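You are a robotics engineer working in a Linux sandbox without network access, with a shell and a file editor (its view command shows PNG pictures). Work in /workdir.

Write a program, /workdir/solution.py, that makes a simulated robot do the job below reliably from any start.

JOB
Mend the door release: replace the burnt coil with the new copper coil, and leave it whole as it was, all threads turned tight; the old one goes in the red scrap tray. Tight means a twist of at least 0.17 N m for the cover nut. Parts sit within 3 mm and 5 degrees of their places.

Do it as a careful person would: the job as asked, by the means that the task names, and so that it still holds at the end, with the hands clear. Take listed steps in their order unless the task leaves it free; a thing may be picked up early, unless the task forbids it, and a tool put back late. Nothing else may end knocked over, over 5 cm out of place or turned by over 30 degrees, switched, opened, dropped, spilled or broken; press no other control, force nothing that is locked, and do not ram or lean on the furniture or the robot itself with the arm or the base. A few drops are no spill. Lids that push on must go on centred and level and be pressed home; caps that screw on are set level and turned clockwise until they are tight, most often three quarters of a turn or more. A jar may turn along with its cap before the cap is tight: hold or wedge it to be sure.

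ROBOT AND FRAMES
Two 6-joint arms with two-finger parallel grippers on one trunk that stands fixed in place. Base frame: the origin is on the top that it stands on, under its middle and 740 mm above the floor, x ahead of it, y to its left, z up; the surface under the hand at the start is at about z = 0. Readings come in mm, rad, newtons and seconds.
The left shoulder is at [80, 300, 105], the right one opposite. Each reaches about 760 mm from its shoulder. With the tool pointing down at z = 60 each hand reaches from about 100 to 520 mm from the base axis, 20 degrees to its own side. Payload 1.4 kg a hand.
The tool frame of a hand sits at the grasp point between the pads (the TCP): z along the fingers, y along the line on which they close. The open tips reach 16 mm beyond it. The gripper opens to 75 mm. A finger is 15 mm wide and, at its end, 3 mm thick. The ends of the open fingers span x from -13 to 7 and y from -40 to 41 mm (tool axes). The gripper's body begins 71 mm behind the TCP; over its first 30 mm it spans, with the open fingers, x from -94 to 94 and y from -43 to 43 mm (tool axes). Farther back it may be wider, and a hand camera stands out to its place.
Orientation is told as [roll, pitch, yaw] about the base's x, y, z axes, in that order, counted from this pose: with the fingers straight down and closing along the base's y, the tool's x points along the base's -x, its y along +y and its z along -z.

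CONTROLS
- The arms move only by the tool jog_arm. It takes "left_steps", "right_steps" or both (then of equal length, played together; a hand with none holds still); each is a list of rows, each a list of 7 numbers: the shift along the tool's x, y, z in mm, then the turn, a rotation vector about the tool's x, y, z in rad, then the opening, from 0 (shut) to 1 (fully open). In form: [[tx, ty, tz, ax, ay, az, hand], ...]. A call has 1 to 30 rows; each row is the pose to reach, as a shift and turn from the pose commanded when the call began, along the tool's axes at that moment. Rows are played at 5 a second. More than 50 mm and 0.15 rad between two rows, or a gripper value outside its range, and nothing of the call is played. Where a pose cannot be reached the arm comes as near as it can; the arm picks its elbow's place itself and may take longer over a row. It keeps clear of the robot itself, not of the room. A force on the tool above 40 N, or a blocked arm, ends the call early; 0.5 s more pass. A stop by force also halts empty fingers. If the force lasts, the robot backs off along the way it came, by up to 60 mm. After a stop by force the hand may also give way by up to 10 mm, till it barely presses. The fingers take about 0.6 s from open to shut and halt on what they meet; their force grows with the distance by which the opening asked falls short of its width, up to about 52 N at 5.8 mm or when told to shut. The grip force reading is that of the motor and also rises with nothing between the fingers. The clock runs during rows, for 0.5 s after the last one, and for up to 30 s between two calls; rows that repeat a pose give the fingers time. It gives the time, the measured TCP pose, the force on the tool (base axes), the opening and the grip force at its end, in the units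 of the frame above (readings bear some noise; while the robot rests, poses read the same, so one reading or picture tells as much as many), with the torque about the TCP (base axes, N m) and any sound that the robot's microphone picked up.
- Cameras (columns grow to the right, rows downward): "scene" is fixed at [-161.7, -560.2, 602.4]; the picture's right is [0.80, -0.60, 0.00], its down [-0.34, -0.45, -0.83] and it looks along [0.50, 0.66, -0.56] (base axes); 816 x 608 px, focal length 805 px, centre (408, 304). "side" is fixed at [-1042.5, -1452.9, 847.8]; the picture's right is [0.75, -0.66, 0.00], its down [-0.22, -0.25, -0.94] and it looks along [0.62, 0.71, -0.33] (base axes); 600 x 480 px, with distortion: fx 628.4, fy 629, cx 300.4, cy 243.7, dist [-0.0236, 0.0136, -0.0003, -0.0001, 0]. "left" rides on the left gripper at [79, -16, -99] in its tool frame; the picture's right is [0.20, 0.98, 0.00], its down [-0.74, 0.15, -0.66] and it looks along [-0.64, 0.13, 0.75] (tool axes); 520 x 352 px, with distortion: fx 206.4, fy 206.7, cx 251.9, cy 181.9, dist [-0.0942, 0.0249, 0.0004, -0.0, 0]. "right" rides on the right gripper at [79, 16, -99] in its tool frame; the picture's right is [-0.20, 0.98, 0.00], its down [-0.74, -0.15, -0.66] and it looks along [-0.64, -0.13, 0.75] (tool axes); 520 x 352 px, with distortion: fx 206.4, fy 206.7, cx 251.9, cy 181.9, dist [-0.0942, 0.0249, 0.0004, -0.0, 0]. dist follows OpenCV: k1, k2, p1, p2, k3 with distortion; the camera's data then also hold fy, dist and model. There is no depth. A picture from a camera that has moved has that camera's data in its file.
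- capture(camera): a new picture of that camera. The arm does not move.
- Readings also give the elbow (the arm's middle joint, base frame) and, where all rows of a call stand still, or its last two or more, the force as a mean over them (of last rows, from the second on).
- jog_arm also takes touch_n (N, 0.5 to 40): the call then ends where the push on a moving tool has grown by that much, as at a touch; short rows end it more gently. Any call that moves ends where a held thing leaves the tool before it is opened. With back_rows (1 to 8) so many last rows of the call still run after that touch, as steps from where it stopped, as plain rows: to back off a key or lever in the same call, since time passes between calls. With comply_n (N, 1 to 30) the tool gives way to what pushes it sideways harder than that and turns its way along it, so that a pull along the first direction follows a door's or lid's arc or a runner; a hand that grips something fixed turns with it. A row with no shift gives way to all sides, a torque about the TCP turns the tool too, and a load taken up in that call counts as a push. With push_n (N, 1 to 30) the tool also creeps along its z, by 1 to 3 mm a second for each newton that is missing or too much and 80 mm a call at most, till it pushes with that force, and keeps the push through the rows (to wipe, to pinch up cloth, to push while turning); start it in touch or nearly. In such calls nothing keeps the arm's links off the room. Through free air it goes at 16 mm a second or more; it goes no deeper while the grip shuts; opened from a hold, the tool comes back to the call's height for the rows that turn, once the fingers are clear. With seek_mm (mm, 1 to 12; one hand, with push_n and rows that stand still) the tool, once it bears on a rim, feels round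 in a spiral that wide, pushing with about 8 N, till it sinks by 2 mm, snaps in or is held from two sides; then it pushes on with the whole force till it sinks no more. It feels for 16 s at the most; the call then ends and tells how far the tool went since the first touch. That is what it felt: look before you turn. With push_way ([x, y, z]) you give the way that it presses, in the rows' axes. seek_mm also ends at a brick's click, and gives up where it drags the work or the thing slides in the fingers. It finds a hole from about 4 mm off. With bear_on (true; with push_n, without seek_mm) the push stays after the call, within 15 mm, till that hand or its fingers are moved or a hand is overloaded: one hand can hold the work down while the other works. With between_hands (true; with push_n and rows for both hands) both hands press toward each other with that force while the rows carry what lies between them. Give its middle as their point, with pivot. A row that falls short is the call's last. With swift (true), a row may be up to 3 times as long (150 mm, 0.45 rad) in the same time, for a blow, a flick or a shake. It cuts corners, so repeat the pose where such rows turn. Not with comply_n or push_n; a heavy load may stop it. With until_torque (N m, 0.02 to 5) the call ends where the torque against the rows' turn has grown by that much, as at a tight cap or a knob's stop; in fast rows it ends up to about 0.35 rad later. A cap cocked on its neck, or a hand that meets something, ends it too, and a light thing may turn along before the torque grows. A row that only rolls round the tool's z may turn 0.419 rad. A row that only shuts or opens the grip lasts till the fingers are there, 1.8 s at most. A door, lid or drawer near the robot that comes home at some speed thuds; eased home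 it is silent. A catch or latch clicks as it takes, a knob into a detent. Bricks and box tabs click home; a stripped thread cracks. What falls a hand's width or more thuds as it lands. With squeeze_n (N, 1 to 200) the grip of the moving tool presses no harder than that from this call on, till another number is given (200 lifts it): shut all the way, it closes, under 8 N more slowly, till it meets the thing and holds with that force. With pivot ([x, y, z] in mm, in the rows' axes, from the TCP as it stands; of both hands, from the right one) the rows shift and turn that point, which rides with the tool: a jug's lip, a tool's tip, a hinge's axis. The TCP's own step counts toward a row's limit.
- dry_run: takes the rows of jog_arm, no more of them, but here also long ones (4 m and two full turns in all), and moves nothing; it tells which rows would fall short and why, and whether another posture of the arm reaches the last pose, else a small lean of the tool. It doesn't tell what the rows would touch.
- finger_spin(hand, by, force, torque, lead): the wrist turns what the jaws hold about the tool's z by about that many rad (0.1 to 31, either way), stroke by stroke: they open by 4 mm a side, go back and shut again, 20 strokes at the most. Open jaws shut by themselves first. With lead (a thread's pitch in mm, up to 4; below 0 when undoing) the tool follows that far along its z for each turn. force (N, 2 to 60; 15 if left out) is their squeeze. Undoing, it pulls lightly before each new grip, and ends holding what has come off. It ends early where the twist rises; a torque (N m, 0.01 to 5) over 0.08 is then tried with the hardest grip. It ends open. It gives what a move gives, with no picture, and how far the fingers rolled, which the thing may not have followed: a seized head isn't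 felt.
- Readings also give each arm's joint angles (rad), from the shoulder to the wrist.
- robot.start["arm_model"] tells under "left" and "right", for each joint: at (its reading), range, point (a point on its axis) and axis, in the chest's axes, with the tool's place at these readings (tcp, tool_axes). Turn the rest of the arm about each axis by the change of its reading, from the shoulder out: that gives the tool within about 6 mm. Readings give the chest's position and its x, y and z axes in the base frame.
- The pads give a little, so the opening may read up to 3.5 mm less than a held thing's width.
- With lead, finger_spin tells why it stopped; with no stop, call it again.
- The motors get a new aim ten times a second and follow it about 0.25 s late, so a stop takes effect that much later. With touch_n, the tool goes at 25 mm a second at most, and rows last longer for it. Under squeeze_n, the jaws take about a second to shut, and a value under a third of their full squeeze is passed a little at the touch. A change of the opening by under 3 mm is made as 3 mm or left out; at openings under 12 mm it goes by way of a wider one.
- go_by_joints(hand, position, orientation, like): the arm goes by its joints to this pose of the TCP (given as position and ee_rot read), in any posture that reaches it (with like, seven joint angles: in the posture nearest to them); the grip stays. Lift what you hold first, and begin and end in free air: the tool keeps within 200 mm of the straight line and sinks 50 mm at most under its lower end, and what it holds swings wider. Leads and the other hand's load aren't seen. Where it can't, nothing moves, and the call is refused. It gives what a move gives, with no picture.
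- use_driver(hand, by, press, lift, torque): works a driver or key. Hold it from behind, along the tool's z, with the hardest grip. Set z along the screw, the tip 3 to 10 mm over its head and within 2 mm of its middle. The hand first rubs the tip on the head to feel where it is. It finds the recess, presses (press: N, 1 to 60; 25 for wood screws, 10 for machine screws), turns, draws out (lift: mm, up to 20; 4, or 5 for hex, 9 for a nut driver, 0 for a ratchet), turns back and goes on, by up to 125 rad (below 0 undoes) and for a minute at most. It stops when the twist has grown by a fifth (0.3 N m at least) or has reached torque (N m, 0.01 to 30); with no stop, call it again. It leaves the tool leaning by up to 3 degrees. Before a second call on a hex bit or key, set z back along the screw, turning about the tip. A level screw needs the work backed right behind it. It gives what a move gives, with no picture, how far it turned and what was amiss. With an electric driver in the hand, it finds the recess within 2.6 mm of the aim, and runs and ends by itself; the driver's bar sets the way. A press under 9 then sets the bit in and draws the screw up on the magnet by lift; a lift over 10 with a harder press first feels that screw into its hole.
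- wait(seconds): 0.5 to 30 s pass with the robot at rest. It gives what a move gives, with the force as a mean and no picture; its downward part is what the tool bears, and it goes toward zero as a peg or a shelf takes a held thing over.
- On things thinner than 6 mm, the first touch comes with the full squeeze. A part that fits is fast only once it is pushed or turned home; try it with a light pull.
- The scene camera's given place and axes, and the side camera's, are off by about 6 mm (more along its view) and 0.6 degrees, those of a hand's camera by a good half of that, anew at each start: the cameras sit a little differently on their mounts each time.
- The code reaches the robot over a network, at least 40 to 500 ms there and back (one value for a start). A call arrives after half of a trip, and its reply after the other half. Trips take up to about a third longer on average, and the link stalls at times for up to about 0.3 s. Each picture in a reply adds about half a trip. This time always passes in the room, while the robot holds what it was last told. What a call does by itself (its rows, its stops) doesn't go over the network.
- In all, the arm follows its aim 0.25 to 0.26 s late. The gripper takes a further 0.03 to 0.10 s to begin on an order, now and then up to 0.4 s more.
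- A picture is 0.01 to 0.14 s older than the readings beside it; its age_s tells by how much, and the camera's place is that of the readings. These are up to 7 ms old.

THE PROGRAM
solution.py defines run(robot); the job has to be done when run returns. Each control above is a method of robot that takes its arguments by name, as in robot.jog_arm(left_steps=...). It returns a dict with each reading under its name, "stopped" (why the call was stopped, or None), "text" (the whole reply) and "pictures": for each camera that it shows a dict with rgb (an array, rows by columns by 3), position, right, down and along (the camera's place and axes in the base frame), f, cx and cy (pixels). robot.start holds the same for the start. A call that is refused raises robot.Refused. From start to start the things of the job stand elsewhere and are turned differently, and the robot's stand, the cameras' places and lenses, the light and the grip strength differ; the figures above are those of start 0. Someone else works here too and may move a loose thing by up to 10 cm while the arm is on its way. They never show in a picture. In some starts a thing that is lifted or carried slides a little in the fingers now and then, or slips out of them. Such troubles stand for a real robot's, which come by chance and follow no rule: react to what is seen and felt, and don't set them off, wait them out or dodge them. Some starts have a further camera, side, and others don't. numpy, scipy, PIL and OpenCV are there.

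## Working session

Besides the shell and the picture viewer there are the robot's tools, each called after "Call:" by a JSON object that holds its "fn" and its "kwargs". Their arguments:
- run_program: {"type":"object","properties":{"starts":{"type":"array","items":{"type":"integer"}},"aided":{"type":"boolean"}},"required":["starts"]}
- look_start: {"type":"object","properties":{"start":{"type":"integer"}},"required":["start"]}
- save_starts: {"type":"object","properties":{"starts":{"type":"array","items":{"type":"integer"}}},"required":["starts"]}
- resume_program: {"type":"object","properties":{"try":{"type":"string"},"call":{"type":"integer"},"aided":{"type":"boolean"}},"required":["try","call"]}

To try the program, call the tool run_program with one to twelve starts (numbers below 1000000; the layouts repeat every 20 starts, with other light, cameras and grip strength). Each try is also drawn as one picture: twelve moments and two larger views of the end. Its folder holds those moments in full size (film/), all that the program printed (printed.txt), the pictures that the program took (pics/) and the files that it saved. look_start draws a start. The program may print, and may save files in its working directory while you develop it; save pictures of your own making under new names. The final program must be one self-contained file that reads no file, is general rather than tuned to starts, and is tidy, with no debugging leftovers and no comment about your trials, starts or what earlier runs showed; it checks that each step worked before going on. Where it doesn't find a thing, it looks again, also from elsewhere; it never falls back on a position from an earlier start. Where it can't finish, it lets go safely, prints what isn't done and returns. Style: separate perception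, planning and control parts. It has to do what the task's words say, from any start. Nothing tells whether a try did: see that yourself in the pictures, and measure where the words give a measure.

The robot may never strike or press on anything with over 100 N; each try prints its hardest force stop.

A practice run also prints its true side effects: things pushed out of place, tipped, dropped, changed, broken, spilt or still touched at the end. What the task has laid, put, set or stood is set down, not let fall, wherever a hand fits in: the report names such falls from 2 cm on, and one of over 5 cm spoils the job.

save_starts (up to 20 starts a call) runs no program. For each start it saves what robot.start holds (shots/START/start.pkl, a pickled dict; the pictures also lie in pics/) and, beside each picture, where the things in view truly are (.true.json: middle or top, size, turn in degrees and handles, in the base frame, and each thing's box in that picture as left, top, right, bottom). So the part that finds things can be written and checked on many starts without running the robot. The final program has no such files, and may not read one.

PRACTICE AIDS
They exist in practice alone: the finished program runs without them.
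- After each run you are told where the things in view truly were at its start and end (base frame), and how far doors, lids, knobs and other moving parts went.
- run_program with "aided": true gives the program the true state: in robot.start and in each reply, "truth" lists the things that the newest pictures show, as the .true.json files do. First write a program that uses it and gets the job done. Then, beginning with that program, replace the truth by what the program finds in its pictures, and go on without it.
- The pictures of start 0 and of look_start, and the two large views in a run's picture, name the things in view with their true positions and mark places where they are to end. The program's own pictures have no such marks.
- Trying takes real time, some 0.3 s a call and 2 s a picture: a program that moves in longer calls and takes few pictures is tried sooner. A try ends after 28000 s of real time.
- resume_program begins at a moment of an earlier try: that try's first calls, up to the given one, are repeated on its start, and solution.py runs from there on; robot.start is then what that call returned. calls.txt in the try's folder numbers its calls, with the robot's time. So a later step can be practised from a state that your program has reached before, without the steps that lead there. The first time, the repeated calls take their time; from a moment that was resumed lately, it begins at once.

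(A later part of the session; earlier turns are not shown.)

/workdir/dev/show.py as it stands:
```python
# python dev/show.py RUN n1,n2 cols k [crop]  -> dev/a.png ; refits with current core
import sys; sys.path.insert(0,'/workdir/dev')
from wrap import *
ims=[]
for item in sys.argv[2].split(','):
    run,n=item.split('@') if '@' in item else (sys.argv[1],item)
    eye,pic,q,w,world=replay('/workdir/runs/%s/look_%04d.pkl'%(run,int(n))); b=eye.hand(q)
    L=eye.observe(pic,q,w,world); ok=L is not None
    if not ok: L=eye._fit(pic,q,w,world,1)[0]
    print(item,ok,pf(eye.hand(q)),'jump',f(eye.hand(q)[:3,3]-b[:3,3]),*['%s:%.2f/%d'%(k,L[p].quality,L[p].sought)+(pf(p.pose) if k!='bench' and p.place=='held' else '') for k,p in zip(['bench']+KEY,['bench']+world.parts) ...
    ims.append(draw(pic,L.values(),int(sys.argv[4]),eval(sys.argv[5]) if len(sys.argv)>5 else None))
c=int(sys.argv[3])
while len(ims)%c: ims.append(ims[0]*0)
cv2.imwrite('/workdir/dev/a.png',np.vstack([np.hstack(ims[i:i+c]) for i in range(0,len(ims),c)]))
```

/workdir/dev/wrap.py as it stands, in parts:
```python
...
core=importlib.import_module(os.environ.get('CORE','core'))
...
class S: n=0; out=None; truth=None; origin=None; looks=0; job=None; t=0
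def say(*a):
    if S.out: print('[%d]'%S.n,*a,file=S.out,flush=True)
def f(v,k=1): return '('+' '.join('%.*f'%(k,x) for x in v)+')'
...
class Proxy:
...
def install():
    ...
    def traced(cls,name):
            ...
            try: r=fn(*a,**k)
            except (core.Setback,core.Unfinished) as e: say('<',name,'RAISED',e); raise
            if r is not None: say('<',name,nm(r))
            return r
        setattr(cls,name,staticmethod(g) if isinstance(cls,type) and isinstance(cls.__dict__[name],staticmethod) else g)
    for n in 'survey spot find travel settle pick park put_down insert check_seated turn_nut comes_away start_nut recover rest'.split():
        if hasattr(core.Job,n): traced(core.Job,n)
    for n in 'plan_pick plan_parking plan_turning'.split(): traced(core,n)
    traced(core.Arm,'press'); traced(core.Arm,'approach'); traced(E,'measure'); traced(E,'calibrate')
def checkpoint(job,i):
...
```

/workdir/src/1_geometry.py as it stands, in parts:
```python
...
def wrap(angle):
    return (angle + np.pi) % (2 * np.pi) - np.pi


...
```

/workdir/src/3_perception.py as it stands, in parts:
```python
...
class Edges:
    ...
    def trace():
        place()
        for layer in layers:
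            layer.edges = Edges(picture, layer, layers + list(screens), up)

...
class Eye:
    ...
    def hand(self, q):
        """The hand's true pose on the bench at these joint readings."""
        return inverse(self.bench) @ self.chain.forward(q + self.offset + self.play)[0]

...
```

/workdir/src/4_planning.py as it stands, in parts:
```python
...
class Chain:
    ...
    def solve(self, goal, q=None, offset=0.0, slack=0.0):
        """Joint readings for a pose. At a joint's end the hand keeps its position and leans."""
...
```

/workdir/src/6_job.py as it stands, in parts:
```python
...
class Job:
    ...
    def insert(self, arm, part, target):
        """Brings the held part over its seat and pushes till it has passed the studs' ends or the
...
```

```bash
cd /workdir; python - <<'E'
s=open('dev/wrap.py').read()
s=s.replace("    traced(core.Arm,'press')","""    tr=core.Arm._track
    def track(s,path,*a,**k):
        q0=s.q.copy(); r=tr(s,path,*a,**k); P=np.array([q0]+list(path)); run=[]
        for j in range(6):
            d=np.diff(P[:,j])[::-1]; d=d[np.abs(d)>1e-4]
            if not len(d): run.append(0); continue
            n=np.argmax(np.r_[np.sign(d)!=np.sign(d[0]),True]); run.append(d[:n].sum())
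        cmd=s.chain.solve(s.command,s.q,slack=.1); e=s.eye.hand(s.q)[:3,3]-s.eye.hand(path[-1])[:3,3]
        say('    track',s.side,'run',f(np.array(run)*1e3,0),'err',f((s.q-path[-1])*1e3,0),'lag',f((cmd-s.q)*1e3,0),'mm',f(e))
        pickle.dump((S.n,s.side,P,s.q.copy(),cmd,bool(s.held),s.jaws),open('track.pkl','ab'))
        return r
    core.Arm._track=track
    traced(core.Arm,'press')""")
open('dev/wrap.py','w').write(s)
E
cat > solution.py <<'E'
import sys; sys.path.insert(0,'/workdir/dev')
import wrap
def run(robot): wrap.run(robot)
E
```

```text
(no output)
```

Call:
{"fn": "run_program", "kwargs": {"starts": [0], "aided": true}}

```text
start 0: the program ran to its end; ended at 1430 s after 596 calls; force stops 0; side effects: none; picture: runs/022_start0/film.png
truly, at the start (base frame, mm): copper coil middle [308.0, 304.0, 22.0], turned 171.0 degrees; release cover middle [335.0, 10.0, 41.0], turned -90.0 degrees; cover nut middle [335.0, 42.0, 70.0], turned -90.0 degrees; cover nut middle [335.0, -22.0, 70.0], turned -90.0 degrees; red scrap tray top [355.0, -265.0, 12.0], turned -90.0 degrees; red scrap tray middle [355.0, -265.0, 22.0], turned -90.0 degrees; orange t-shirt middle [617.0, 433.0, 44.0], its own corners (two of the hem, then the upper outer ends) [[523.0, 425.0, 4.0], [627.0, 452.0, 2.0], [536.0, 304.0, 12.0], [548.0, 492.0, 1.0]], the middle of its top edge [727.0, 401.0, 4.0], 12% lying open; yellow duster middle [617.0, -422.0, 21.0], its own corners [[702.0, -378.0, 1.0], [663.0, -466.0, 1.0], [667.0, -451.0, 3.0], [561.0, -332.0, 1.0]], 22% lying open; release body middle [335.0, -20.0, 40.0], turned -90.0 degrees; repair board middle [355.0, 0.0, 8.0], turned -90.0 degrees; brown postal box middle [348.0, -415.0, -193.0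], turned -90.0 degrees; release leaflet middle [635.0, 37.0, 133.0], turned -90.0 degrees; brown postal box back wall middle [454.0, -415.0, -193.0], turned to -0.0 degrees (shut 90.0, open 0.0); brown postal box lid middle [555.0, -415.0, -193.0], turned to 0.0 degrees (shut 90.0, open 0.0); brown postal box right side middle [348.0, -531.0, -193.0], turned to 0.0 degrees (shut 90.0, open 0.0); brown postal box right back ear middle [454.0, -530.0, -193.0], turned to 0.0 degrees (shut 90.0, open 0.0)
truly, at the end (base frame, mm): copper coil middle [335.0, 10.0, 34.0], turned 89.0 degrees; coil retainer middle [334.0, 11.0, 53.0], turned -90.0 degrees; release cover middle [336.0, 11.0, 41.0], turned -90.0 degrees; cover nut middle [335.0, 42.0, 70.0], turned -43.0 degrees; cover nut middle [417.0, -18.0, 16.0], turned 64.0 degrees; burnt coil middle [355.0, -265.0, 26.0], turned 180.0 degrees; red scrap tray top [355.0, -265.0, 12.0], turned -90.0 degrees; red scrap tray middle [355.0, -265.0, 22.0], turned -90.0 degrees; release body middle [335.0, -20.0, 40.0], turned -90.0 degrees; orange t-shirt middle [617.0, 433.0, 44.0], its own corners (two of the hem, then the upper outer ends) [[523.0, 425.0, 4.0], [627.0, 452.0, 2.0], [536.0, 304.0, 12.0], [548.0, 492.0, 1.0]], the middle of its top edge [727.0, 401.0, 4.0], 12% lying open; brown postal box inner wall middle [188.0, -415.0, -193.0], turned to 0.0 degrees (shut 90.0, open 0.0); repair board middle [355.0, 0.0, 8.0], turned -90.0 degrees; brown postal box middle [348.0, -415.0, -193.0], turned -90.0 degrees; yellow duster middle [617.0, -422.0, 21.0], its own corners [[702.0, -378.0, 1.0], [663.0, -466.0, 1.0], [667.0, -451.0, 3.0], [561.0, -332.0, 1.0]], 22% lying open; brown postal box right front ear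 middle [241.0, -531.0, -193.0], turned to -0.0 degrees (shut 90.0, open 0.0); brown postal box back wall middle [454.0, -415.0, -193.0], turned to -0.0 degrees (shut 90.0, open 0.0)
truly, parts that move: brown postal box back wall turns from 90 (shut) to 0 (open) degrees: -0 at the start, -0 to -0 on the way, -0 at the end; brown postal box lid turns from 90 (shut) to 0 (open) degrees: 0 at the start, 0 to 0 on the way, 0 at the end; brown postal box right side turns from 90 (shut) to 0 (open) degrees: 0 at the start, 0 to 0 on the way, 0 at the end; brown postal box right back ear turns from 90 (shut) to 0 (open) degrees: 0 at the start, 0 to 0 on the way, 0 at the end; brown postal box inner wall turns from 90 (shut) to 0 (open) degrees: 0 at the start, 0 to 0 on the way, 0 at the end; brown postal box right front ear turns from 90 (shut) to 0 (open) degrees: -0 at the start, -0 to -0 on the way, -0 at the end
Trying again: the scrap tray is not where it was.
Trying again: the scrap tray is not where it was.
Trying again: the scrap tray is not where it was.
Trying again: stopped in row 22 (left hand): the held thing left the tool; the commanded pose is now the measured one.
Trying again: stopped in row 22 (left hand): the held thing left the tool; the commanded pose is now the measured one.
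Trying again: stopped in row 23 (left hand): the held thing left the tool; the commanded pose is now the measured one.
Trying again: stopped in row 23 (left hand): the held thing left the tool; the commanded pose is now the measured one.
Trying again: stopped in row 23 (left hand): the held thing left the tool; the commanded pose is now the measured one.
Trying again: stopped in row 22 (left hand): the held thing left the tool; the commanded pose is now the measured one.
STOPPED at step 12 screw a cover nut on tight it went wrong too often
FAILED calls 596 looks 192 t 1430.2 real 2148
```

```bash
cd /workdir; grep -n "CHECKPOINT" runs/022_start0/trace.txt | cut -c1-60 | tr '\n' ';'; echo; awk '/STEP 12/,0' runs/022_start0/trace.txt | grep -v "> travel\|> approach" | sed -e 's/bench:/b:/; s/ tray:[^ ]*\( [-0-9.]* [-0-9.]*)\)\?//; s/     jog_arm//; s/     track left//' | cut -c1-230 | awk 'NR<60 || (NR>118 && NR<175)'
```

```text
1:[0] CHECKPOINT step 0 call 0;42:[7] CHECKPOINT step 1 call 7;63:[14] CHECKPOINT step 2 call 14;66:[14] CHECKPOINT step 3 call 14;69:[14] CHECKPOINT step 4 call 14;292:[126] CHECKPOINT step 5 call 126;515:[239] CHECKPOINT step 6 call 239;562:[259] CHECKPOINT step 7 call 259;604:[276] CHECKPOINT step 8 call 276;916:[344] CHECKPOINT step 9 call 344;988:[375] CHECKPOINT step 10 call 375;1056:[405] CHECKPOINT step 11 call 405;1115:[431] CHECKPOINT step 12 call 431;
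[431] STEP 12 screw a cover nut on tight
[431] > plan_turning  nutA
[431] < plan_turning <left -2.88 1.22>
[431] > start_nut  left nutA -2.88
[431] > find  nutA
[431] > plan_pick   nutA 
[431] < plan_pick <0.22 left (0.0 0.0 19.5)(0.0 0.0 -30.0)>
[431] > pick  nutA left (0.0 0.0 19.5)(0.0 0.0 -30.0)
[432] left 28  t 994.4 w 44.7 F [5.9, -5.1, 1.6] Mz -0.06 
[432] run (-417 -333 421 -157 -19 1897) err (-1 -16 -1 5 3 3) lag (-8 -27 18 -26 -17 16) mm (-0.1 0.8 4.9)
[433] look (-1.8 101.5 90.8)(-0.9 -0.3 42.8) jump (-0.9 -1.4 1.9) b:0.90/132 nutA:0.88/34 nutB:0.89/42 cover:0.93/47 0.1s
[433] > settle  left nutA   2.00
[434] left 12  t 997.8 w 44.7 F [-0.8, -1.1, 3.5] Mz 0.11 
[434] run (-12 76 164 -224 -20 -20) err (1 2 -3 7 6 1) lag (-10 21 19 -28 -20 -18) mm (-0.5 0.9 0.0)
[435] look (-0.4 102.7 29.2)(0.3 -0.3 42.7) jump (1.0 0.1 1.7) b:0.73/81 nutA:0.90/36 cover:0.84/43 0.1s
[436] left 4 {'squeeze_n': 200} t 999.8 w 22.1 F [1.4, -1.0, -0.2] Mz -0.03 
[437] left 6  t 1001.7 w 22.1 F [-1.3, 1.3, -5.5] Mz -0.03 
[437] run (0 -17 -37 54 0 0) err (2 -19 -1 5 2 1) lag (-2 -23 -20 17 -2 -1) mm (-0.0 -0.3 5.9)
[438] look (0.2 102.4 48.4)(-0.5 -0.8 42.7) jump (1.2 0.5 -1.6) b:0.76/90 nutA:0.80/17HELD(-0.6 0.0 -22.2)(-0.0 0.4 0.0)at(0.1 102.0 26.2)(-0.5 -0.4 42.7)err(-0.0 1.0 -0.8)tilt1 nutB:0.74/23 cover:0.93/45 0.1s
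[438] > insert  left nutA (0.0 32.0 62.0)(0.0 0.0 -90.0)
[439] left 28  t 1008.3 w 22.1 F [-5.7, 7.6, -3.5] Mz 0.15 
[439] run (362 -2 3 -0 -16 -1954) err (-1 5 -9 4 -1 -1) lag (6 17 -12 18 -16 -17) mm (0.6 -0.7 0.3)
[440] look (2.1 32.9 108.8)(0.0 -0.2 -90.0) jump (1.5 2.1 0.3) b:0.85/143 nutA:0.72/16HELD(-0.6 0.0 -22.2)(-0.1 0.3 0.0)at(2.1 33.4 86.6)(-0.0 0.1 -90.0)err(0.1 0.4 -0.4) nutB:0.91/31 cover:0.77/54 0.3s
[440] > settle  left nutA   0.80
[441] left 8  t 1011.0 w 22.1 F [5.4, -10.6, 2.5] Mz 0.07 
[441] run (-12 -20 63 -61 -20 -20) err (-1 -5 -5 3 2 -3) lag (-9 -38 23 -27 -19 -15) mm (0.9 -0.1 2.8)
[442] look (-2.1 30.8 99.4)(-0.0 -0.3 -90.5) jump (-2.9 -0.7 -1.2) b:0.85/141 nutA:0.72/15HELD(-0.6 -0.0 -22.3)(-0.1 0.3 0.0)at(-2.1 31.2 77.1)(-0.1 -0.0 -90.5)err(-0.1 0.3 -0.9) nutB:0.90/32 cover:0.71/52 0.2s
[443] left 9  t 1013.9 w 22.1 F [7.1, -10.4, 2.9] Mz 0.09 
[443] run (-12 -20 63 -61 -20 -20) err (1 1 -9 7 1 -2) lag (-10 -41 29 -32 -19 -14) mm (0.2 -0.7 1.9)
[444] look (0.0 30.7 99.4)(0.2 -0.3 -90.2) jump (-0.1 -0.2 -0.2) b:0.85/140 nutA:0.75/15HELD(-0.6 -0.0 -22.3)(-0.1 0.2 0.0)at(0.1 31.1 77.2)(0.1 -0.1 -90.2)err(0.1 0.1 -0.8) nutB:0.92/32 cover:0.73/53 0.2s
[444] > press left 12.16
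[445] left 7  t 1016.3 w 22.1 F [6.4, -9.4, 4.0] Mz 0.11 
[446] look (-0.0 31.1 89.4)(0.2 -0.4 -90.2) jump (0.3 -0.1 0.1) b:0.87/138 nutA:0.79/17HELD(-0.6 -0.0 -22.3)(-0.1 0.1 0.0)at(0.0 31.5 67.1)(0.1 -0.3 -90.2)err(0.0 -0.4 -0.9) nutB:0.92/33 cover:0.63/49 0.2s
[446] > turn_nut  left nutA -1.31
[447] left 16  t 1020.6 w 22.1 F [2.0, -7.8, 3.0] Mz 0.11 
[447] run (-10 -202 298 -90 2 -1277) err (1 -13 4 3 -0 10) lag (-11 -28 21 -32 20 -25) mm (-1.5 1.3 3.3)
[447] < turn_nut 0.00
[447] > comes_away left
[448] left 4  t 1022.1 w 22.1 F [-2.8, 2.1, -13.5] Mz 0.04 
[448] run (0 -3 -31 35 0 0) err (1 3 25 -23 -5 -1) lag (-1 -44 -46 45 5 1) mm (-1.6 -0.1 -7.5)
[448] < comes_away 0.00
[449] left 4  t 1023.7 w 44.1 F [-1.5, 1.4, -0.8] Mz 0.01 
[450] left 26  t 1029.6 w 44.1 F [8.3, -8.8, 2.9] Mz -0.06 
[451] left 18  t 1033.9 w 44.1 F [8.0, -5.5, 2.1] Mz -0.1 
[451] run (6 -235 340 -102 -1 3865) err (5 -13 8 -3 11 8) lag (0 -28 17 -26 9 11) mm (-0.8 0.8 1.9)
[452] look (0.9 32.5 89.5)(-0.7 -0.1 70.3) jump (1.7 -0.3 1.0) b:0.93/68 nutA:0.86/36 nutB:0.88/35 cover:0.81/45 0.1s
[452] > settle  left nutA   1.60
[453] left 9  t 1036.7 w 44.1 F [0.0, -2.2, 3.8] Mz 0.08 
[453] run (-12 20 53 -58 -20 -20) err (0 1 9 -5 -0 1) lag (-10 21 16 -23 -18 -16) mm (-1.0 0.5 -2.6)
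[454] look (-1.9 31.5 85.8)(-0.0 -0.1 69.6) jump (-0.7 -1.2 1.6) b:0.87/73 nutA:0.88/36 nutB:0.87/35 cover:0.84/47 0.2s
[455] left 9  t 1039.5 w 44.1 F [-1.7, -2.0, 3.8] Mz 0.11 
[455] run (-12 20 53 -58 -20 -20) err (0 2 3 -3 -3 1) lag (-10 20 17 -23 -16 -16) mm (-0.4 -0.3 -1.3)
[456] look (-0.9 32.4 85.8)(0.2 0.0 69.8) jump (-0.3 0.3 0.1) b:0.93/68 nutA:0.86/36 nutB:0.87/35 cover:0.84/46 0.1s
[457] left 4 {'squeeze_n': 15} t 1042.7 w 22.7 F [0.7, 0.0, 1.0] Mz -0.02 
[457] > turn_nut  left nutA -4.10
[458] left 25  t 1048.5 w 22.7 F [7.7, -7.3, 2.1] Mz 0.08 
[459] left 18  t 1052.8 w 22.7 F [5.2, -6.4, 1.6] Mz 0.12 
[459] run (-11 -258 366 -108 -2 -3878) err (-5 -6 -1 -3 -16 12) lag (-5 -35 20 -21 -1 -28) mm (-0.2 -0.6 1.6)
[459] < turn_nut 0.00
[497] left 18  t 1165.9 w 22.3 F [4.9, -6.2, 1.5] Mz 0.13 
[497] run (-11 -257 365 -108 -3 -3878) err (-3 -9 5 -10 -13 12) lag (-5 -32 12 -14 -5 -29) mm (-0.3 -1.1 1.3)
[497] < turn_nut 0.00
[498] left 4  t 1167.5 w 43.3 F [-2.0, 3.2, -1.4] Mz 0.0 
[499] left 25  t 1173.2 w 43.3 F [7.4, -7.9, 2.4] Mz -0.12 
[500] left 18  t 1177.5 w 43.3 F [6.9, -5.8, 2.1] Mz -0.07 
[500] run (5 -237 343 -103 -6 3860) err (5 -10 -1 2 -4 2) lag (0 -31 19 -26 -14 17) mm (-1.4 -1.9 3.9)
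[501] look (-0.5 31.8 85.4)(-0.4 0.2 69.7) jump (1.0 0.9 -1.7) b:0.92/70 nutA:0.86/36 nutB:0.85/35 cover:0.88/47 0.2s
[501] > settle  left nutA   1.60
[502] left 9  t 1180.3 w 43.3 F [-2.1, -0.4, 3.6] Mz 0.11 
[502] run (-12 20 52 -58 -20 -20) err (1 2 1 -1 1 -0) lag (-9 21 16 -24 -18 -17) mm (-0.3 -0.1 -0.9)
[503] look (-1.3 31.5 83.7)(0.0 0.1 69.6) jump (-0.9 -1.3 1.4) b:0.93/71 nutA:0.87/36err(-0.1 0.8 -1.3) nutB:0.86/35 cover:0.89/48 0.1s
[504] left 9  t 1183.1 w 43.3 F [-0.7, -0.1, 3.8] Mz 0.1 
[504] run (-12 20 52 -58 -20 -20) err (5 1 -7 4 4 6) lag (-13 20 24 -29 -22 -22) mm (0.1 -1.2 1.1)
[505] look (0.1 31.9 84.5)(-0.2 -0.3 69.8) jump (0.0 0.4 0.2) b:0.93/68 nutA:0.87/36err(-0.0 0.8 -1.3) nutB:0.86/35 cover:0.86/46 0.1s
[506] left 4 {'squeeze_n': 15} t 1186.2 w 22.7 F [-1.5, 1.9, 0.6] Mz 0.02 
[506] > turn_nut  left nutA -4.10
[507] left 25  t 1191.9 w 22.7 F [6.2, -6.3, 1.7] Mz 0.14 
[508] left 18  t 1196.1 w 22.7 F [4.6, -6.5, 2.5] Mz 0.1 
[508] run (-11 -257 365 -108 -8 -3881) err (-6 -10 5 -9 -18 6) lag (-4 -31 16 -17 -2 -25) mm (-0.1 -1.0 1.7)
[508] < turn_nut 0.00
[509] left 4  t 1197.8 w 43.7 F [-0.3, 0.7, -0.5] Mz 0.01 
[510] left 25  t 1203.5 w 43.7 F [7.9, -8.6, 3.3] Mz -0.08 
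[511] left 18  t 1207.7 w 43.7 F [7.4, -4.6, 2.6] Mz -0.09 
[511] run (5 -234 339 -100 -9 3870) err (5 -6 -5 5 -3 4) lag (0 -35 25 -31 -17 15) mm (-1.1 -1.9 3.4)
[512] look (0.0 32.3 84.1)(-0.1 0.2 69.9) jump (1.1 1.4 -1.8) b:0.93/67 nutA:0.87/36 nutB:0.86/35 cover:0.88/45 0.2s
[513] left 4 {'squeeze_n': 15} t 1211.0 w 22.7 F [-1.9, 2.6, -0.6] Mz 0.0 
[513] > turn_nut  left nutA -4.10
[514] left 25  t 1216.7 w 22.7 F [7.9, -9.5, 3.2] Mz 0.11 
[515] left 18  t 1220.9 w 22.7 F [3.6, -6.8, 0.7] Mz 0.12 
[515] run (-10 -256 363 -108 3 -3871) err (-1 -7 4 -6 6 9) lag (-10 -34 16 -20 14 -28) mm (1.2 0.8 1.8)
[515] < turn_nut 0.00
[516] left 4  t 1222.6 w 43.7 F [-0.9, 0.3, -0.7] Mz 0.02 
[517] left 25  t 1228.5 w 43.7 F [8.6, -8.9, 2.0] Mz -0.09 
[518] left 18  t 1232.7 w 43.7 F [7.5, -5.7, 1.8] Mz -0.07 
[518] run (6 -243 349 -109 0 3862) err (3 -9 -3 2 -2 1) lag (2 -32 23 -29 -18 18) mm (-0.6 -1.3 3.9)
[519] look (-0.7 31.6 85.8)(-0.5 0.3 69.6) jump (-0.1 0.1 0.1) b:0.92/72 nutA:0.85/36 nutB:0.88/35 cover:0.88/50 0.1s
[519] > settle  left nutA   1.60
[520] left 9  t 1235.5 w 43.7 F [-1.2, -0.9, 2.7] Mz 0.12 
[520] run (-12 20 52 -58 -20 -20) err (-3 -3 6 -5 -3 -4) lag (-8 23 14 -22 -17 -16) mm (-0.3 0.7 -0.6)
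[521] look (-1.4 31.7 82.8)(-0.2 0.3 69.5) jump (-1.0 -1.7 1.6) b:0.94/71 nutA:0.86/36 nutB:0.88/35 cover:0.88/47 0.2s
[522] left 9  t 1238.3 w 43.7 F [-1.3, -0.6, 4.3] Mz 0.12 
[522] run (-12 20 52 -58 -20 -20) err (2 -0 -3 0 3 1) lag (-11 22 20 -25 -22 -19) mm (0.6 -0.5 0.7)
[523] look (0.4 32.5 82.7)(-0.2 -0.2 69.8) jump (-0.1 0.2 0.2) b:0.94/66 nutA:0.88/36 nutB:0.90/35 cover:0.88/43 0.1s
[524] left 4 {'squeeze_n': 15} t 1241.7 w 22.3 F [0.0, -0.2, 0.2] Mz 0.02 
[524] > turn_nut  left nutA -4.10
[525] left 25  t 1247.4 w 22.5 F [7.2, -8.3, 3.0] Mz 0.09 
[526] left 18  t 1251.7 w 22.5 F [3.9, -7.5, 1.5] Mz 0.11 
[526] run (-10 -256 364 -108 -5 -3876) err (-4 -7 1 -3 -18 5) lag (-6 -34 18 -21 -2 -24) mm (-0.8 -1.2 1.6)
[526] < turn_nut 0.00
[527] left 4  t 1253.3 w 43.5 F [-1.5, 1.6, -1.1] Mz 0.02 
[528] left 25  t 1259.0 w 43.5 F [8.4, -8.2, 2.3] Mz -0.1 
[529] left 18  t 1263.2 w 43.5 F [7.8, -5.0, 2.8] Mz -0.09 
[529] run (5 -233 336 -97 -6 3867) err (3 -14 1 -0 -3 4) lag (2 -27 18 -24 -18 15) mm (-0.7 -1.2 4.6)
[530] look (0.4 33.3 84.1)(-0.5 0.2 70.0) jump (1.1 1.7 -1.7) b:0.94/65 nutA:0.84/36err(-0.0 0.8 -1.4) nutB:0.88/35 cover:0.90/45 0.1s
[530] > settle  left nutA   1.60
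```

```bash
cd /workdir; cat > dev/tr.sh <<'E'
#!/bin/bash
# tr.sh RUN from to [filter-regex-to-drop]
awk -v a=$2 -v b=$3 '{n=substr($1,2,length($1)-2)+0; if(n>=a&&n<=b) print}' /workdir/runs/$1/trace.txt | grep -v "> travel\|> approach\|> find\|> plan_\|> measure" | grep -vE "${4:-NOTHING}" | sed -E 's/bench:/b:/; s/ +jog_arm//; s/ +track (left|right)//; s/; the commanded pose is now the measured one//; s/ t [0-9.]+ w/ w/; s/ [0-9.]+s$//' | cut -c1-${W:-210}
E
chmod +x dev/tr.sh; dev/tr.sh 022_start0 533 562 "track|> settle"; dev/tr.sh 022_start0 276 300 "track|jog_arm|settle"
```

```text
[533] left 9  w 43.5 F [-1.1, -1.4, 3.2] Mz 0.09 
[534] look (-0.3 33.1 83.5)(-0.2 0.4 69.5) jump (0.3 0.2 0.3) b:0.95/64 nutA:0.88/36err(0.0 0.8 -1.4) nutB:0.88/35 cover:0.89/46
[535] left 9  w 43.5 F [-0.4, -1.6, 3.6] Mz 0.08 
[536] look (1.1 32.8 81.2)(-0.1 -0.1 69.9) jump (-0.0 -0.2 -0.1) b:0.95/65 nutA:0.88/36err(0.0 0.8 -1.3) nutB:0.87/35 cover:0.87/44
[537] left 4 {'squeeze_n': 15} w 22.3 F [-0.9, 0.3, 0.1] Mz 0.02 
[537] > turn_nut  left nutA -4.10
[538] left 25  w 22.3 F [6.7, -7.1, 0.2] Mz 0.15 
[539] left 18  w 22.5 F [5.1, -7.9, 2.2] Mz 0.2 
[539] < turn_nut 0.00
[540] left 4  w 43.5 F [-0.3, 0.8, -1.5] Mz -0.02 
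[541] left 25  w 43.5 F [6.7, -7.4, 1.4] Mz -0.11 
[542] left 18  w 43.5 F [7.1, -5.3, 3.4] Mz -0.08 
[543] look (0.1 32.4 83.3)(-0.6 0.2 69.9) jump (1.1 1.7 -1.7) b:0.95/66 nutA:0.87/36 nutB:0.87/35 cover:0.88/47
[544] left 9  w 43.5 F [-0.1, -1.6, 3.2] Mz 0.07 
[545] look (-2.1 30.3 82.9)(-0.1 0.2 69.6) jump (-1.6 -1.4 1.5) b:0.86/74 nutA:0.86/36 nutB:0.90/35 cover:0.88/51
[546] left 9  w 43.5 F [-1.5, 0.0, 3.2] Mz 0.12 
[547] look (0.2 33.2 78.8)(0.1 0.0 69.8) jump (0.4 -0.2 0.4) b:0.93/62 nutA:0.85/36 nutB:0.88/35 cover:0.87/44
[548] left 4 {'squeeze_n': 15} w 22.3 F [0.8, -0.6, 1.4] Mz -0.02 
[548] > turn_nut  left nutA -3.17
[549] left 26  w 0.0 F [-2.0, 0.0, 0.6] Mz 0.12 ['stopped in row 22 (left hand): the held thing left the tool']
[549] < turn_nut RAISED stopped in row 22 (left hand): the held thing left the tool
[549] > recover 
[550] left 4  w 16.0 F [-0.7, 0.2, -0.4] Mz -0.01 
[551] left 7  w 16.0 F [-8.0, 9.0, -4.6] Mz -0.02 
[551] < plan_turning <left -2.88 1.22>
[552] left 26  w 43.0 F [5.7, -6.3, 2.1] Mz -0.06 
[553] look (-0.3 32.1 108.7)(-0.5 0.5 69.9) jump (-0.2 -0.6 -1.8) b:0.93/78 nutA:0.86/35 nutB:0.83/34 cover:0.78/58
[554] left 9  w 43.0 F [-2.4, -0.3, 2.3] Mz 0.08 
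[555] look (0.9 32.7 80.0)(-0.1 -0.1 69.9) jump (0.8 -0.0 1.7) b:0.94/64 nutA:0.88/36 nutB:0.88/35 cover:0.86/44
[556] left 4 {'squeeze_n': 15} w 22.3 F [-0.6, 0.4, -0.5] Mz -0.02 
[556] > turn_nut  left nutA -3.17
[557] left 25  w 0.0 F [0.3, 0.4, -0.2] Mz -0.03 ['stopped in row 22 (left hand): the held thing left the tool']
[557] < turn_nut RAISED stopped in row 22 (left hand): the held thing left the tool
[557] > recover 
[558] left 4  w 16.0 F [-0.4, -0.4, -0.7] Mz 0.0 
[559] left 7  w 16.0 F [-6.9, 5.9, -3.1] Mz 0.03 
[559] < plan_turning <left -2.88 1.22>
[560] left 26  w 43.0 F [7.7, -7.0, 3.2] Mz -0.08 
[561] look (-0.9 33.1 108.7)(0.2 -0.1 70.1) jump (-0.7 -0.2 -1.9) b:0.95/74 nutA:0.85/35 nutB:0.81/35 cover:0.76/52
[562] left 9  w 43.0 F [-2.9, 0.8, 2.8] Mz 0.08 
[276] look (-65.6 -5.3 43.6)(0.8 0.1 -90.4) jump (-0.9 -1.8 -1.5) b:0.73/256 nutA:0.80/14 nutB:0.90/36 cover:0.89/27 bar:0.82/133 burnt:0.28/71
[276] CHECKPOINT step 8 call 276
[276] STEP 8 put the burnt coil in the scrap tray
[276] < plan_pick <0.51 right (0.0 0.0 28.0)(0.0 0.0 180.0)>
[276] > pick  burnt right (0.0 0.0 28.0)(0.0 0.0 180.0)
[276] > rest  left
[279] look (-0.3 1.2 52.7)(0.6 -0.6 90.3) jump (-0.1 -0.2 0.7) b:0.77/162 nutB:0.88/36 cover:0.89/28 bar:0.97/129 burnt:0.33/65
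[281] look (-2.7 0.5 46.3)(0.0 0.4 90.7) jump (-0.9 1.2 0.5) b:0.83/116 nutB:0.90/37 cover:0.83/20 bar:0.96/130 burnt:0.30/86
[283] look (0.1 -1.2 48.1)(-0.1 0.0 90.4) jump (-0.1 -0.1 0.1) b:0.78/138 nutB:0.91/37 cover:0.86/18 bar:0.96/130 burnt:0.29/92
[286] look (1.0 -0.3 106.4)(-0.9 -1.0 90.3) jump (0.5 1.4 -1.6) b:0.89/210 nutA:0.69/7 nutB:0.87/34 cover:0.94/54 bar:0.97/116 burnt:0.66/47HELD(1.7 0.2 -29.1)(0.0 0.8 179.8)at(1.2 2.0 77.4)(0.9 1.8 -89.8)err(-
[288] look (20.6 -280.2 53.3)(-0.2 0.8 -0.6) jump (1.6 -2.2 1.2) b:0.84/76 burnt:0.84/50HELD(1.8 0.2 -29.1)(0.0 1.0 179.9)at(22.0 -280.1 24.2)(0.3 0.2 179.3)err(0.9 -1.0 -1.8)tilt1 tray:0.44/133err(0.2 -1.7 0.0
[288] > spot  right  tray
[288] < measure <(20.2 -276.8 8.0)(0.0 0.0 90.0) 0.44>
[288] < measure <(20.3 -276.8 8.0)(0.0 0.0 90.0) 0.43>
[288] < measure <(18.0 -275.7 8.0)(0.0 0.0 92.4) 0.28>
[288] < measure <(20.2 -276.8 8.0)(0.0 0.0 90.0) 0.44>
[288] < spot 0.00
[288] > recover 
[291] look (24.9 -277.7 127.2)(-0.1 -0.4 -0.1) jump (0.9 -1.1 -0.8) b:0.88/129 nutB:0.80/41 cover:0.51/3 burnt:0.60/51HELD(1.9 0.2 -29.3)(0.0 1.3 179.9)at(27.1 -277.5 97.9)(0.1 1.8 179.7)err(1.6 -0.5 -2.1)
[291] > spot  right  tray
[291] < measure <(19.2 -275.7 8.0)(0.0 0.0 90.8) 0.39>
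[291] < measure <(20.8 -275.6 8.0)(0.0 0.0 90.2) 0.42>
[291] < measure <(20.9 -275.6 8.0)(0.0 0.0 90.0) 0.42>
[291] < measure <(19.3 -275.7 8.0)(0.0 0.0 91.1) 0.39>
[291] < spot 0.00
[293] look (71.4 -219.6 133.5)(0.0 -0.1 -0.5) jump (-0.2 0.6 0.6) b:0.92/116 nutB:0.90/40 cover:0.86/19 burnt:0.77/42HELD(2.1 0.2 -29.3)(0.0 1.4 179.9)at(73.5 -219.5 104.2)(-0.0 1.5 179.4)err(1.1 -1.5 -1.8)
[293] > spot  right  tray
[293] < measure <(19.5 -275.2 8.0)(0.0 0.0 90.4) 0.50>
[293] < measure <(19.6 -275.1 8.0)(0.0 0.0 90.4) 0.49>
[293] < measure <(14.3 -277.3 8.0)(0.0 0.0 -179.9) 0.42>
[293] < measure <(14.3 -277.2 8.0)(0.0 0.0 -179.7) 0.44>
[293] < spot 0.00
[295] look (-30.5 -221.1 135.0)(-0.1 0.4 -0.4) jump (-1.8 -0.8 -0.0) b:0.80/343 nutB:0.88/31 cover:0.89/23 bar:0.82/68 burnt:0.81/51HELD(2.1 0.2 -29.5)(0.0 1.6 179.9)at(-28.5 -221.0 105.5)(0.1 1.2 179.5)err(1.2
[295] > spot  right  tray
[295] < measure <(20.0 -274.9 8.0)(0.0 0.0 90.1) 0.46>
[295] < measure <(24.9 -279.7 8.0)(0.0 0.0 -179.8) 0.48>
[295] < measure <(20.0 -274.9 8.0)(0.0 0.0 90.2) 0.46>
[295] < measure <(24.9 -279.7 8.0)(0.0 0.0 0.3) 0.48>
[295] < spot 0.00
[297] look (68.1 1.2 131.8)(6.1 -0.1 -47.1) jump (-0.1 1.4 -0.4) b:0.72/393 nutB:0.69/6 cover:0.88/66 bar:0.96/82 burnt:0.75/50HELD(3.0 0.1 -31.9)(0.0 4.5 179.8)at(72.7 1.3 100.1)(-6.1 4.5 132.5)err(0.9 -0.8 -2
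[297] > spot  right  tray
[297] < measure <(18.7 -276.1 8.0)(0.0 0.0 88.8) 0.86>
[297] < measure <(25.4 -270.5 8.0)(0.0 0.0 -179.3) 0.87>
[297] < measure <(22.0 -274.7 8.0)(0.0 0.0 92.5) 0.84>
[297] < measure <(21.8 -272.4 8.0)(0.0 0.0 176.3) 0.82>
[297] < spot 1.00
[297] > park  burnt 
[297] < plan_parking (83.7 -99.3 8.0)(0.0 0.0 132.5)
[299] look (81.6 -98.6 50.1)(-0.9 4.2 -47.3) jump (-0.2 1.8 0.1) b:0.72/120 nutB:0.80/33 burnt:0.70/51HELD(3.1 0.1 -31.9)(0.1 4.7 179.8)at(81.9 -99.4 18.0)(1.0 0.5 132.6)err(0.9 -1.1 -2.0)tilt1 tray:0.67/46err(
[299] > put_down  right burnt (83.7 -99.3 8.0)(0.0 0.0 132.5)
[300] > press right 13.00
```

```bash
cd /workdir; cat > dev/trk.py <<'E'
import sys,pickle,numpy as np
import matplotlib; matplotlib.use('Agg'); import matplotlib.pyplot as plt
E
python -c "import matplotlib" 2>&1; cat > dev/trk.py <<'E'
import sys,pickle,numpy as np
np.set_printoptions(precision=0,suppress=True,linewidth=200)
def load(run):
    R=[]; fh=open('/workdir/runs/%s/track.pkl'%run,'rb')
    while 1:
        try: n,side,P,q,cmd,held,jaws=pickle.load(fh)
        except EOFError: return R
        r=[]
        for j in range(6):
            d=np.diff(P[:,j])[::-1]; d=d[np.abs(d)>1e-4]
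            r.append(d[:np.argmax(np.r_[np.sign(d)!=np.sign(d[0]),True])].sum() if len(d) else 0)
        R.append(dict(n=n,side=side,run=np.array(r)*1e3,lag=(cmd-q)*1e3,err=(q-P[-1])*1e3,q=q,free=jaws>0,P=P))
if __name__=='__main__':
  for run in sys.argv[1:]:
    R=load(run)
    for side in ('left','right'):
        print(run,side)
        for j in range(6):
            out=''
            for lo,hi in ((-9e9,-100),(-100,-30),(-30,-8),(8,30),(30,100),(100,9e9)):
                v=np.array([(r['lag'][j],r['err'][j]) for r in R if r['side']==side and r['free'] and lo<r['run'][j]<hi])
                out+=' | %4.0f±%-2.0f e%3.0f±%-2.0f n%-2d'%(v[:,0].mean(),v[:,0].std(),v[:,1].mean(),v[:,1].std(),len(v)) if len(v) else ' |'+' '*21
            print(j+1,out)
E
python dev/trk.py 022_start0; tail -2 runs/022_start0/trace.txt; python dev/show.py 022_start0 288,291,295,281,444,286 3 1
```

```text
Traceback (most recent call last):
  File "<string>", line 1, in <module>
    import matplotlib
ModuleNotFoundError: No module named 'matplotlib'
022_start0 left
1  |   -7±2  e -1±3  n6  |                      |   -8±3  e  0±2  n68 |                      |    9±0  e -4±0  n1  |    5±3  e  0±3  n7 
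2  |  -31±4  e  0±12 n38 |  -32±1  e  9±1  n3  |  -31±0  e  8±0  n2  |   23±3  e -0±4  n64 |   19±3  e  4±3  n5  |   18±0  e  5±0  n1 
3  |  -20±5  e -1±5  n10 |  -23±7  e  2±7  n6  |                      |   22±0  e -0±0  n1  |   16±5  e  0±5  n59 |   18±5  e -1±6  n48
4  |  -25±4  e  2±4  n35 |  -24±4  e  0±4  n72 |                      |                      |   18±5  e  4±5  n6  |   21±5  e  1±5  n10
5  |                      |                      |  -18±2  e -0±3  n76 |   15±1  e  5±1  n2  |                      |                     
6  |  -18±2  e  2±3  n24 |                      |  -18±6  e  0±5  n65 |                      |                      |   12±7  e  7±7  n21
022_start0 right
1  |   -6±0  e  1±1  n3  |  -10±0  e  5±0  n1  |   -7±3  e  0±4  n4  |    8±0  e -3±0  n1  |                      |    6±1  e -1±1  n3 
2  |  -15±2  e -8±2  n3  |  -35±2  e 12±2  n2  |  -28±5  e  5±5  n2  |   27±2  e -2±2  n4  |                      |   22±3  e  1±3  n3 
3  |  -22±2  e  1±2  n3  |  -18±4  e -3±4  n2  |                      |                      |   11±3  e  3±5  n7  |   15±1  e  6±1  n2 
4  |  -20±0  e  1±0  n1  |  -19±2  e -1±2  n5  |                      |                      |   20±1  e  2±1  n3  |   21±4  e  1±4  n2 
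5  |                      |                      |  -21±3  e  1±3  n5  |   20±2  e -0±2  n2  |   23±0  e -3±0  n1  |                     
6  |  -11±2  e -7±2  n4  |                      |  -13±3  e -3±4  n4  |    7±0  e 12±0  n1  |   14±0  e  5±0  n1  |   13±2  e  6±2  n2 
[596] left offset (1 4 9 63 4 -32) bench (316.2 10.9 -1.3)(0.2 0.3 -0.2) origin [335.  10.   0.] lead (5 25 14 22 20 19) (-12 -41 -21 -31 -19 -29)
[596] right offset (-3 -9 18 -20 11 71) bench (336.9 9.8 -2.4)(-0.0 -0.1 -0.2) origin [335.  10.   0.] lead (5 27 10 22 20 19) (-6 -23 -21 -19 -22 -13)
288 True (20.6 -280.2 53.3)(-0.2 0.8 -0.6) jump (1.6 -2.2 1.2) bench:0.84/76 burnt:0.84/50(1.8 0.2 -29.1)(0.0 1.0 179.9) tray:0.44/133
291 True (24.9 -277.7 127.2)(-0.1 -0.4 -0.1) jump (0.9 -1.1 -0.8) bench:0.88/129 nutB:0.80/41 cover:0.51/3 burnt:0.60/51(1.9 0.2 -29.3)(0.0 1.3 179.9)
295 True (-30.5 -221.1 135.0)(-0.1 0.4 -0.4) jump (-1.8 -0.8 -0.0) bench:0.80/343 nutB:0.88/31 cover:0.89/23 bar:0.82/68 burnt:0.81/51(2.1 0.2 -29.5)(0.0 1.6 179.9)
281 True (-2.7 0.5 46.3)(0.0 0.4 90.7) jump (-0.9 1.2 0.5) bench:0.83/116 nutB:0.90/37 cover:0.83/20 bar:0.96/130 burnt:0.30/86
444 True (0.0 30.7 99.4)(0.2 -0.3 -90.2) jump (-0.1 -0.2 -0.2) bench:0.85/140 nutA:0.75/15(-0.6 -0.0 -22.3)(-0.1 0.2 0.0) nutB:0.92/32 cover:0.73/53
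286 True (1.0 -0.3 106.4)(-0.9 -1.0 90.3) jump (0.5 1.4 -1.6) bench:0.89/210 nutA:0.69/7 nutB:0.87/34 cover:0.94/54 bar:0.97/116 burnt:0.66/47(1.7 0.2 -29.1)(0.0 0.8 179.8)
```

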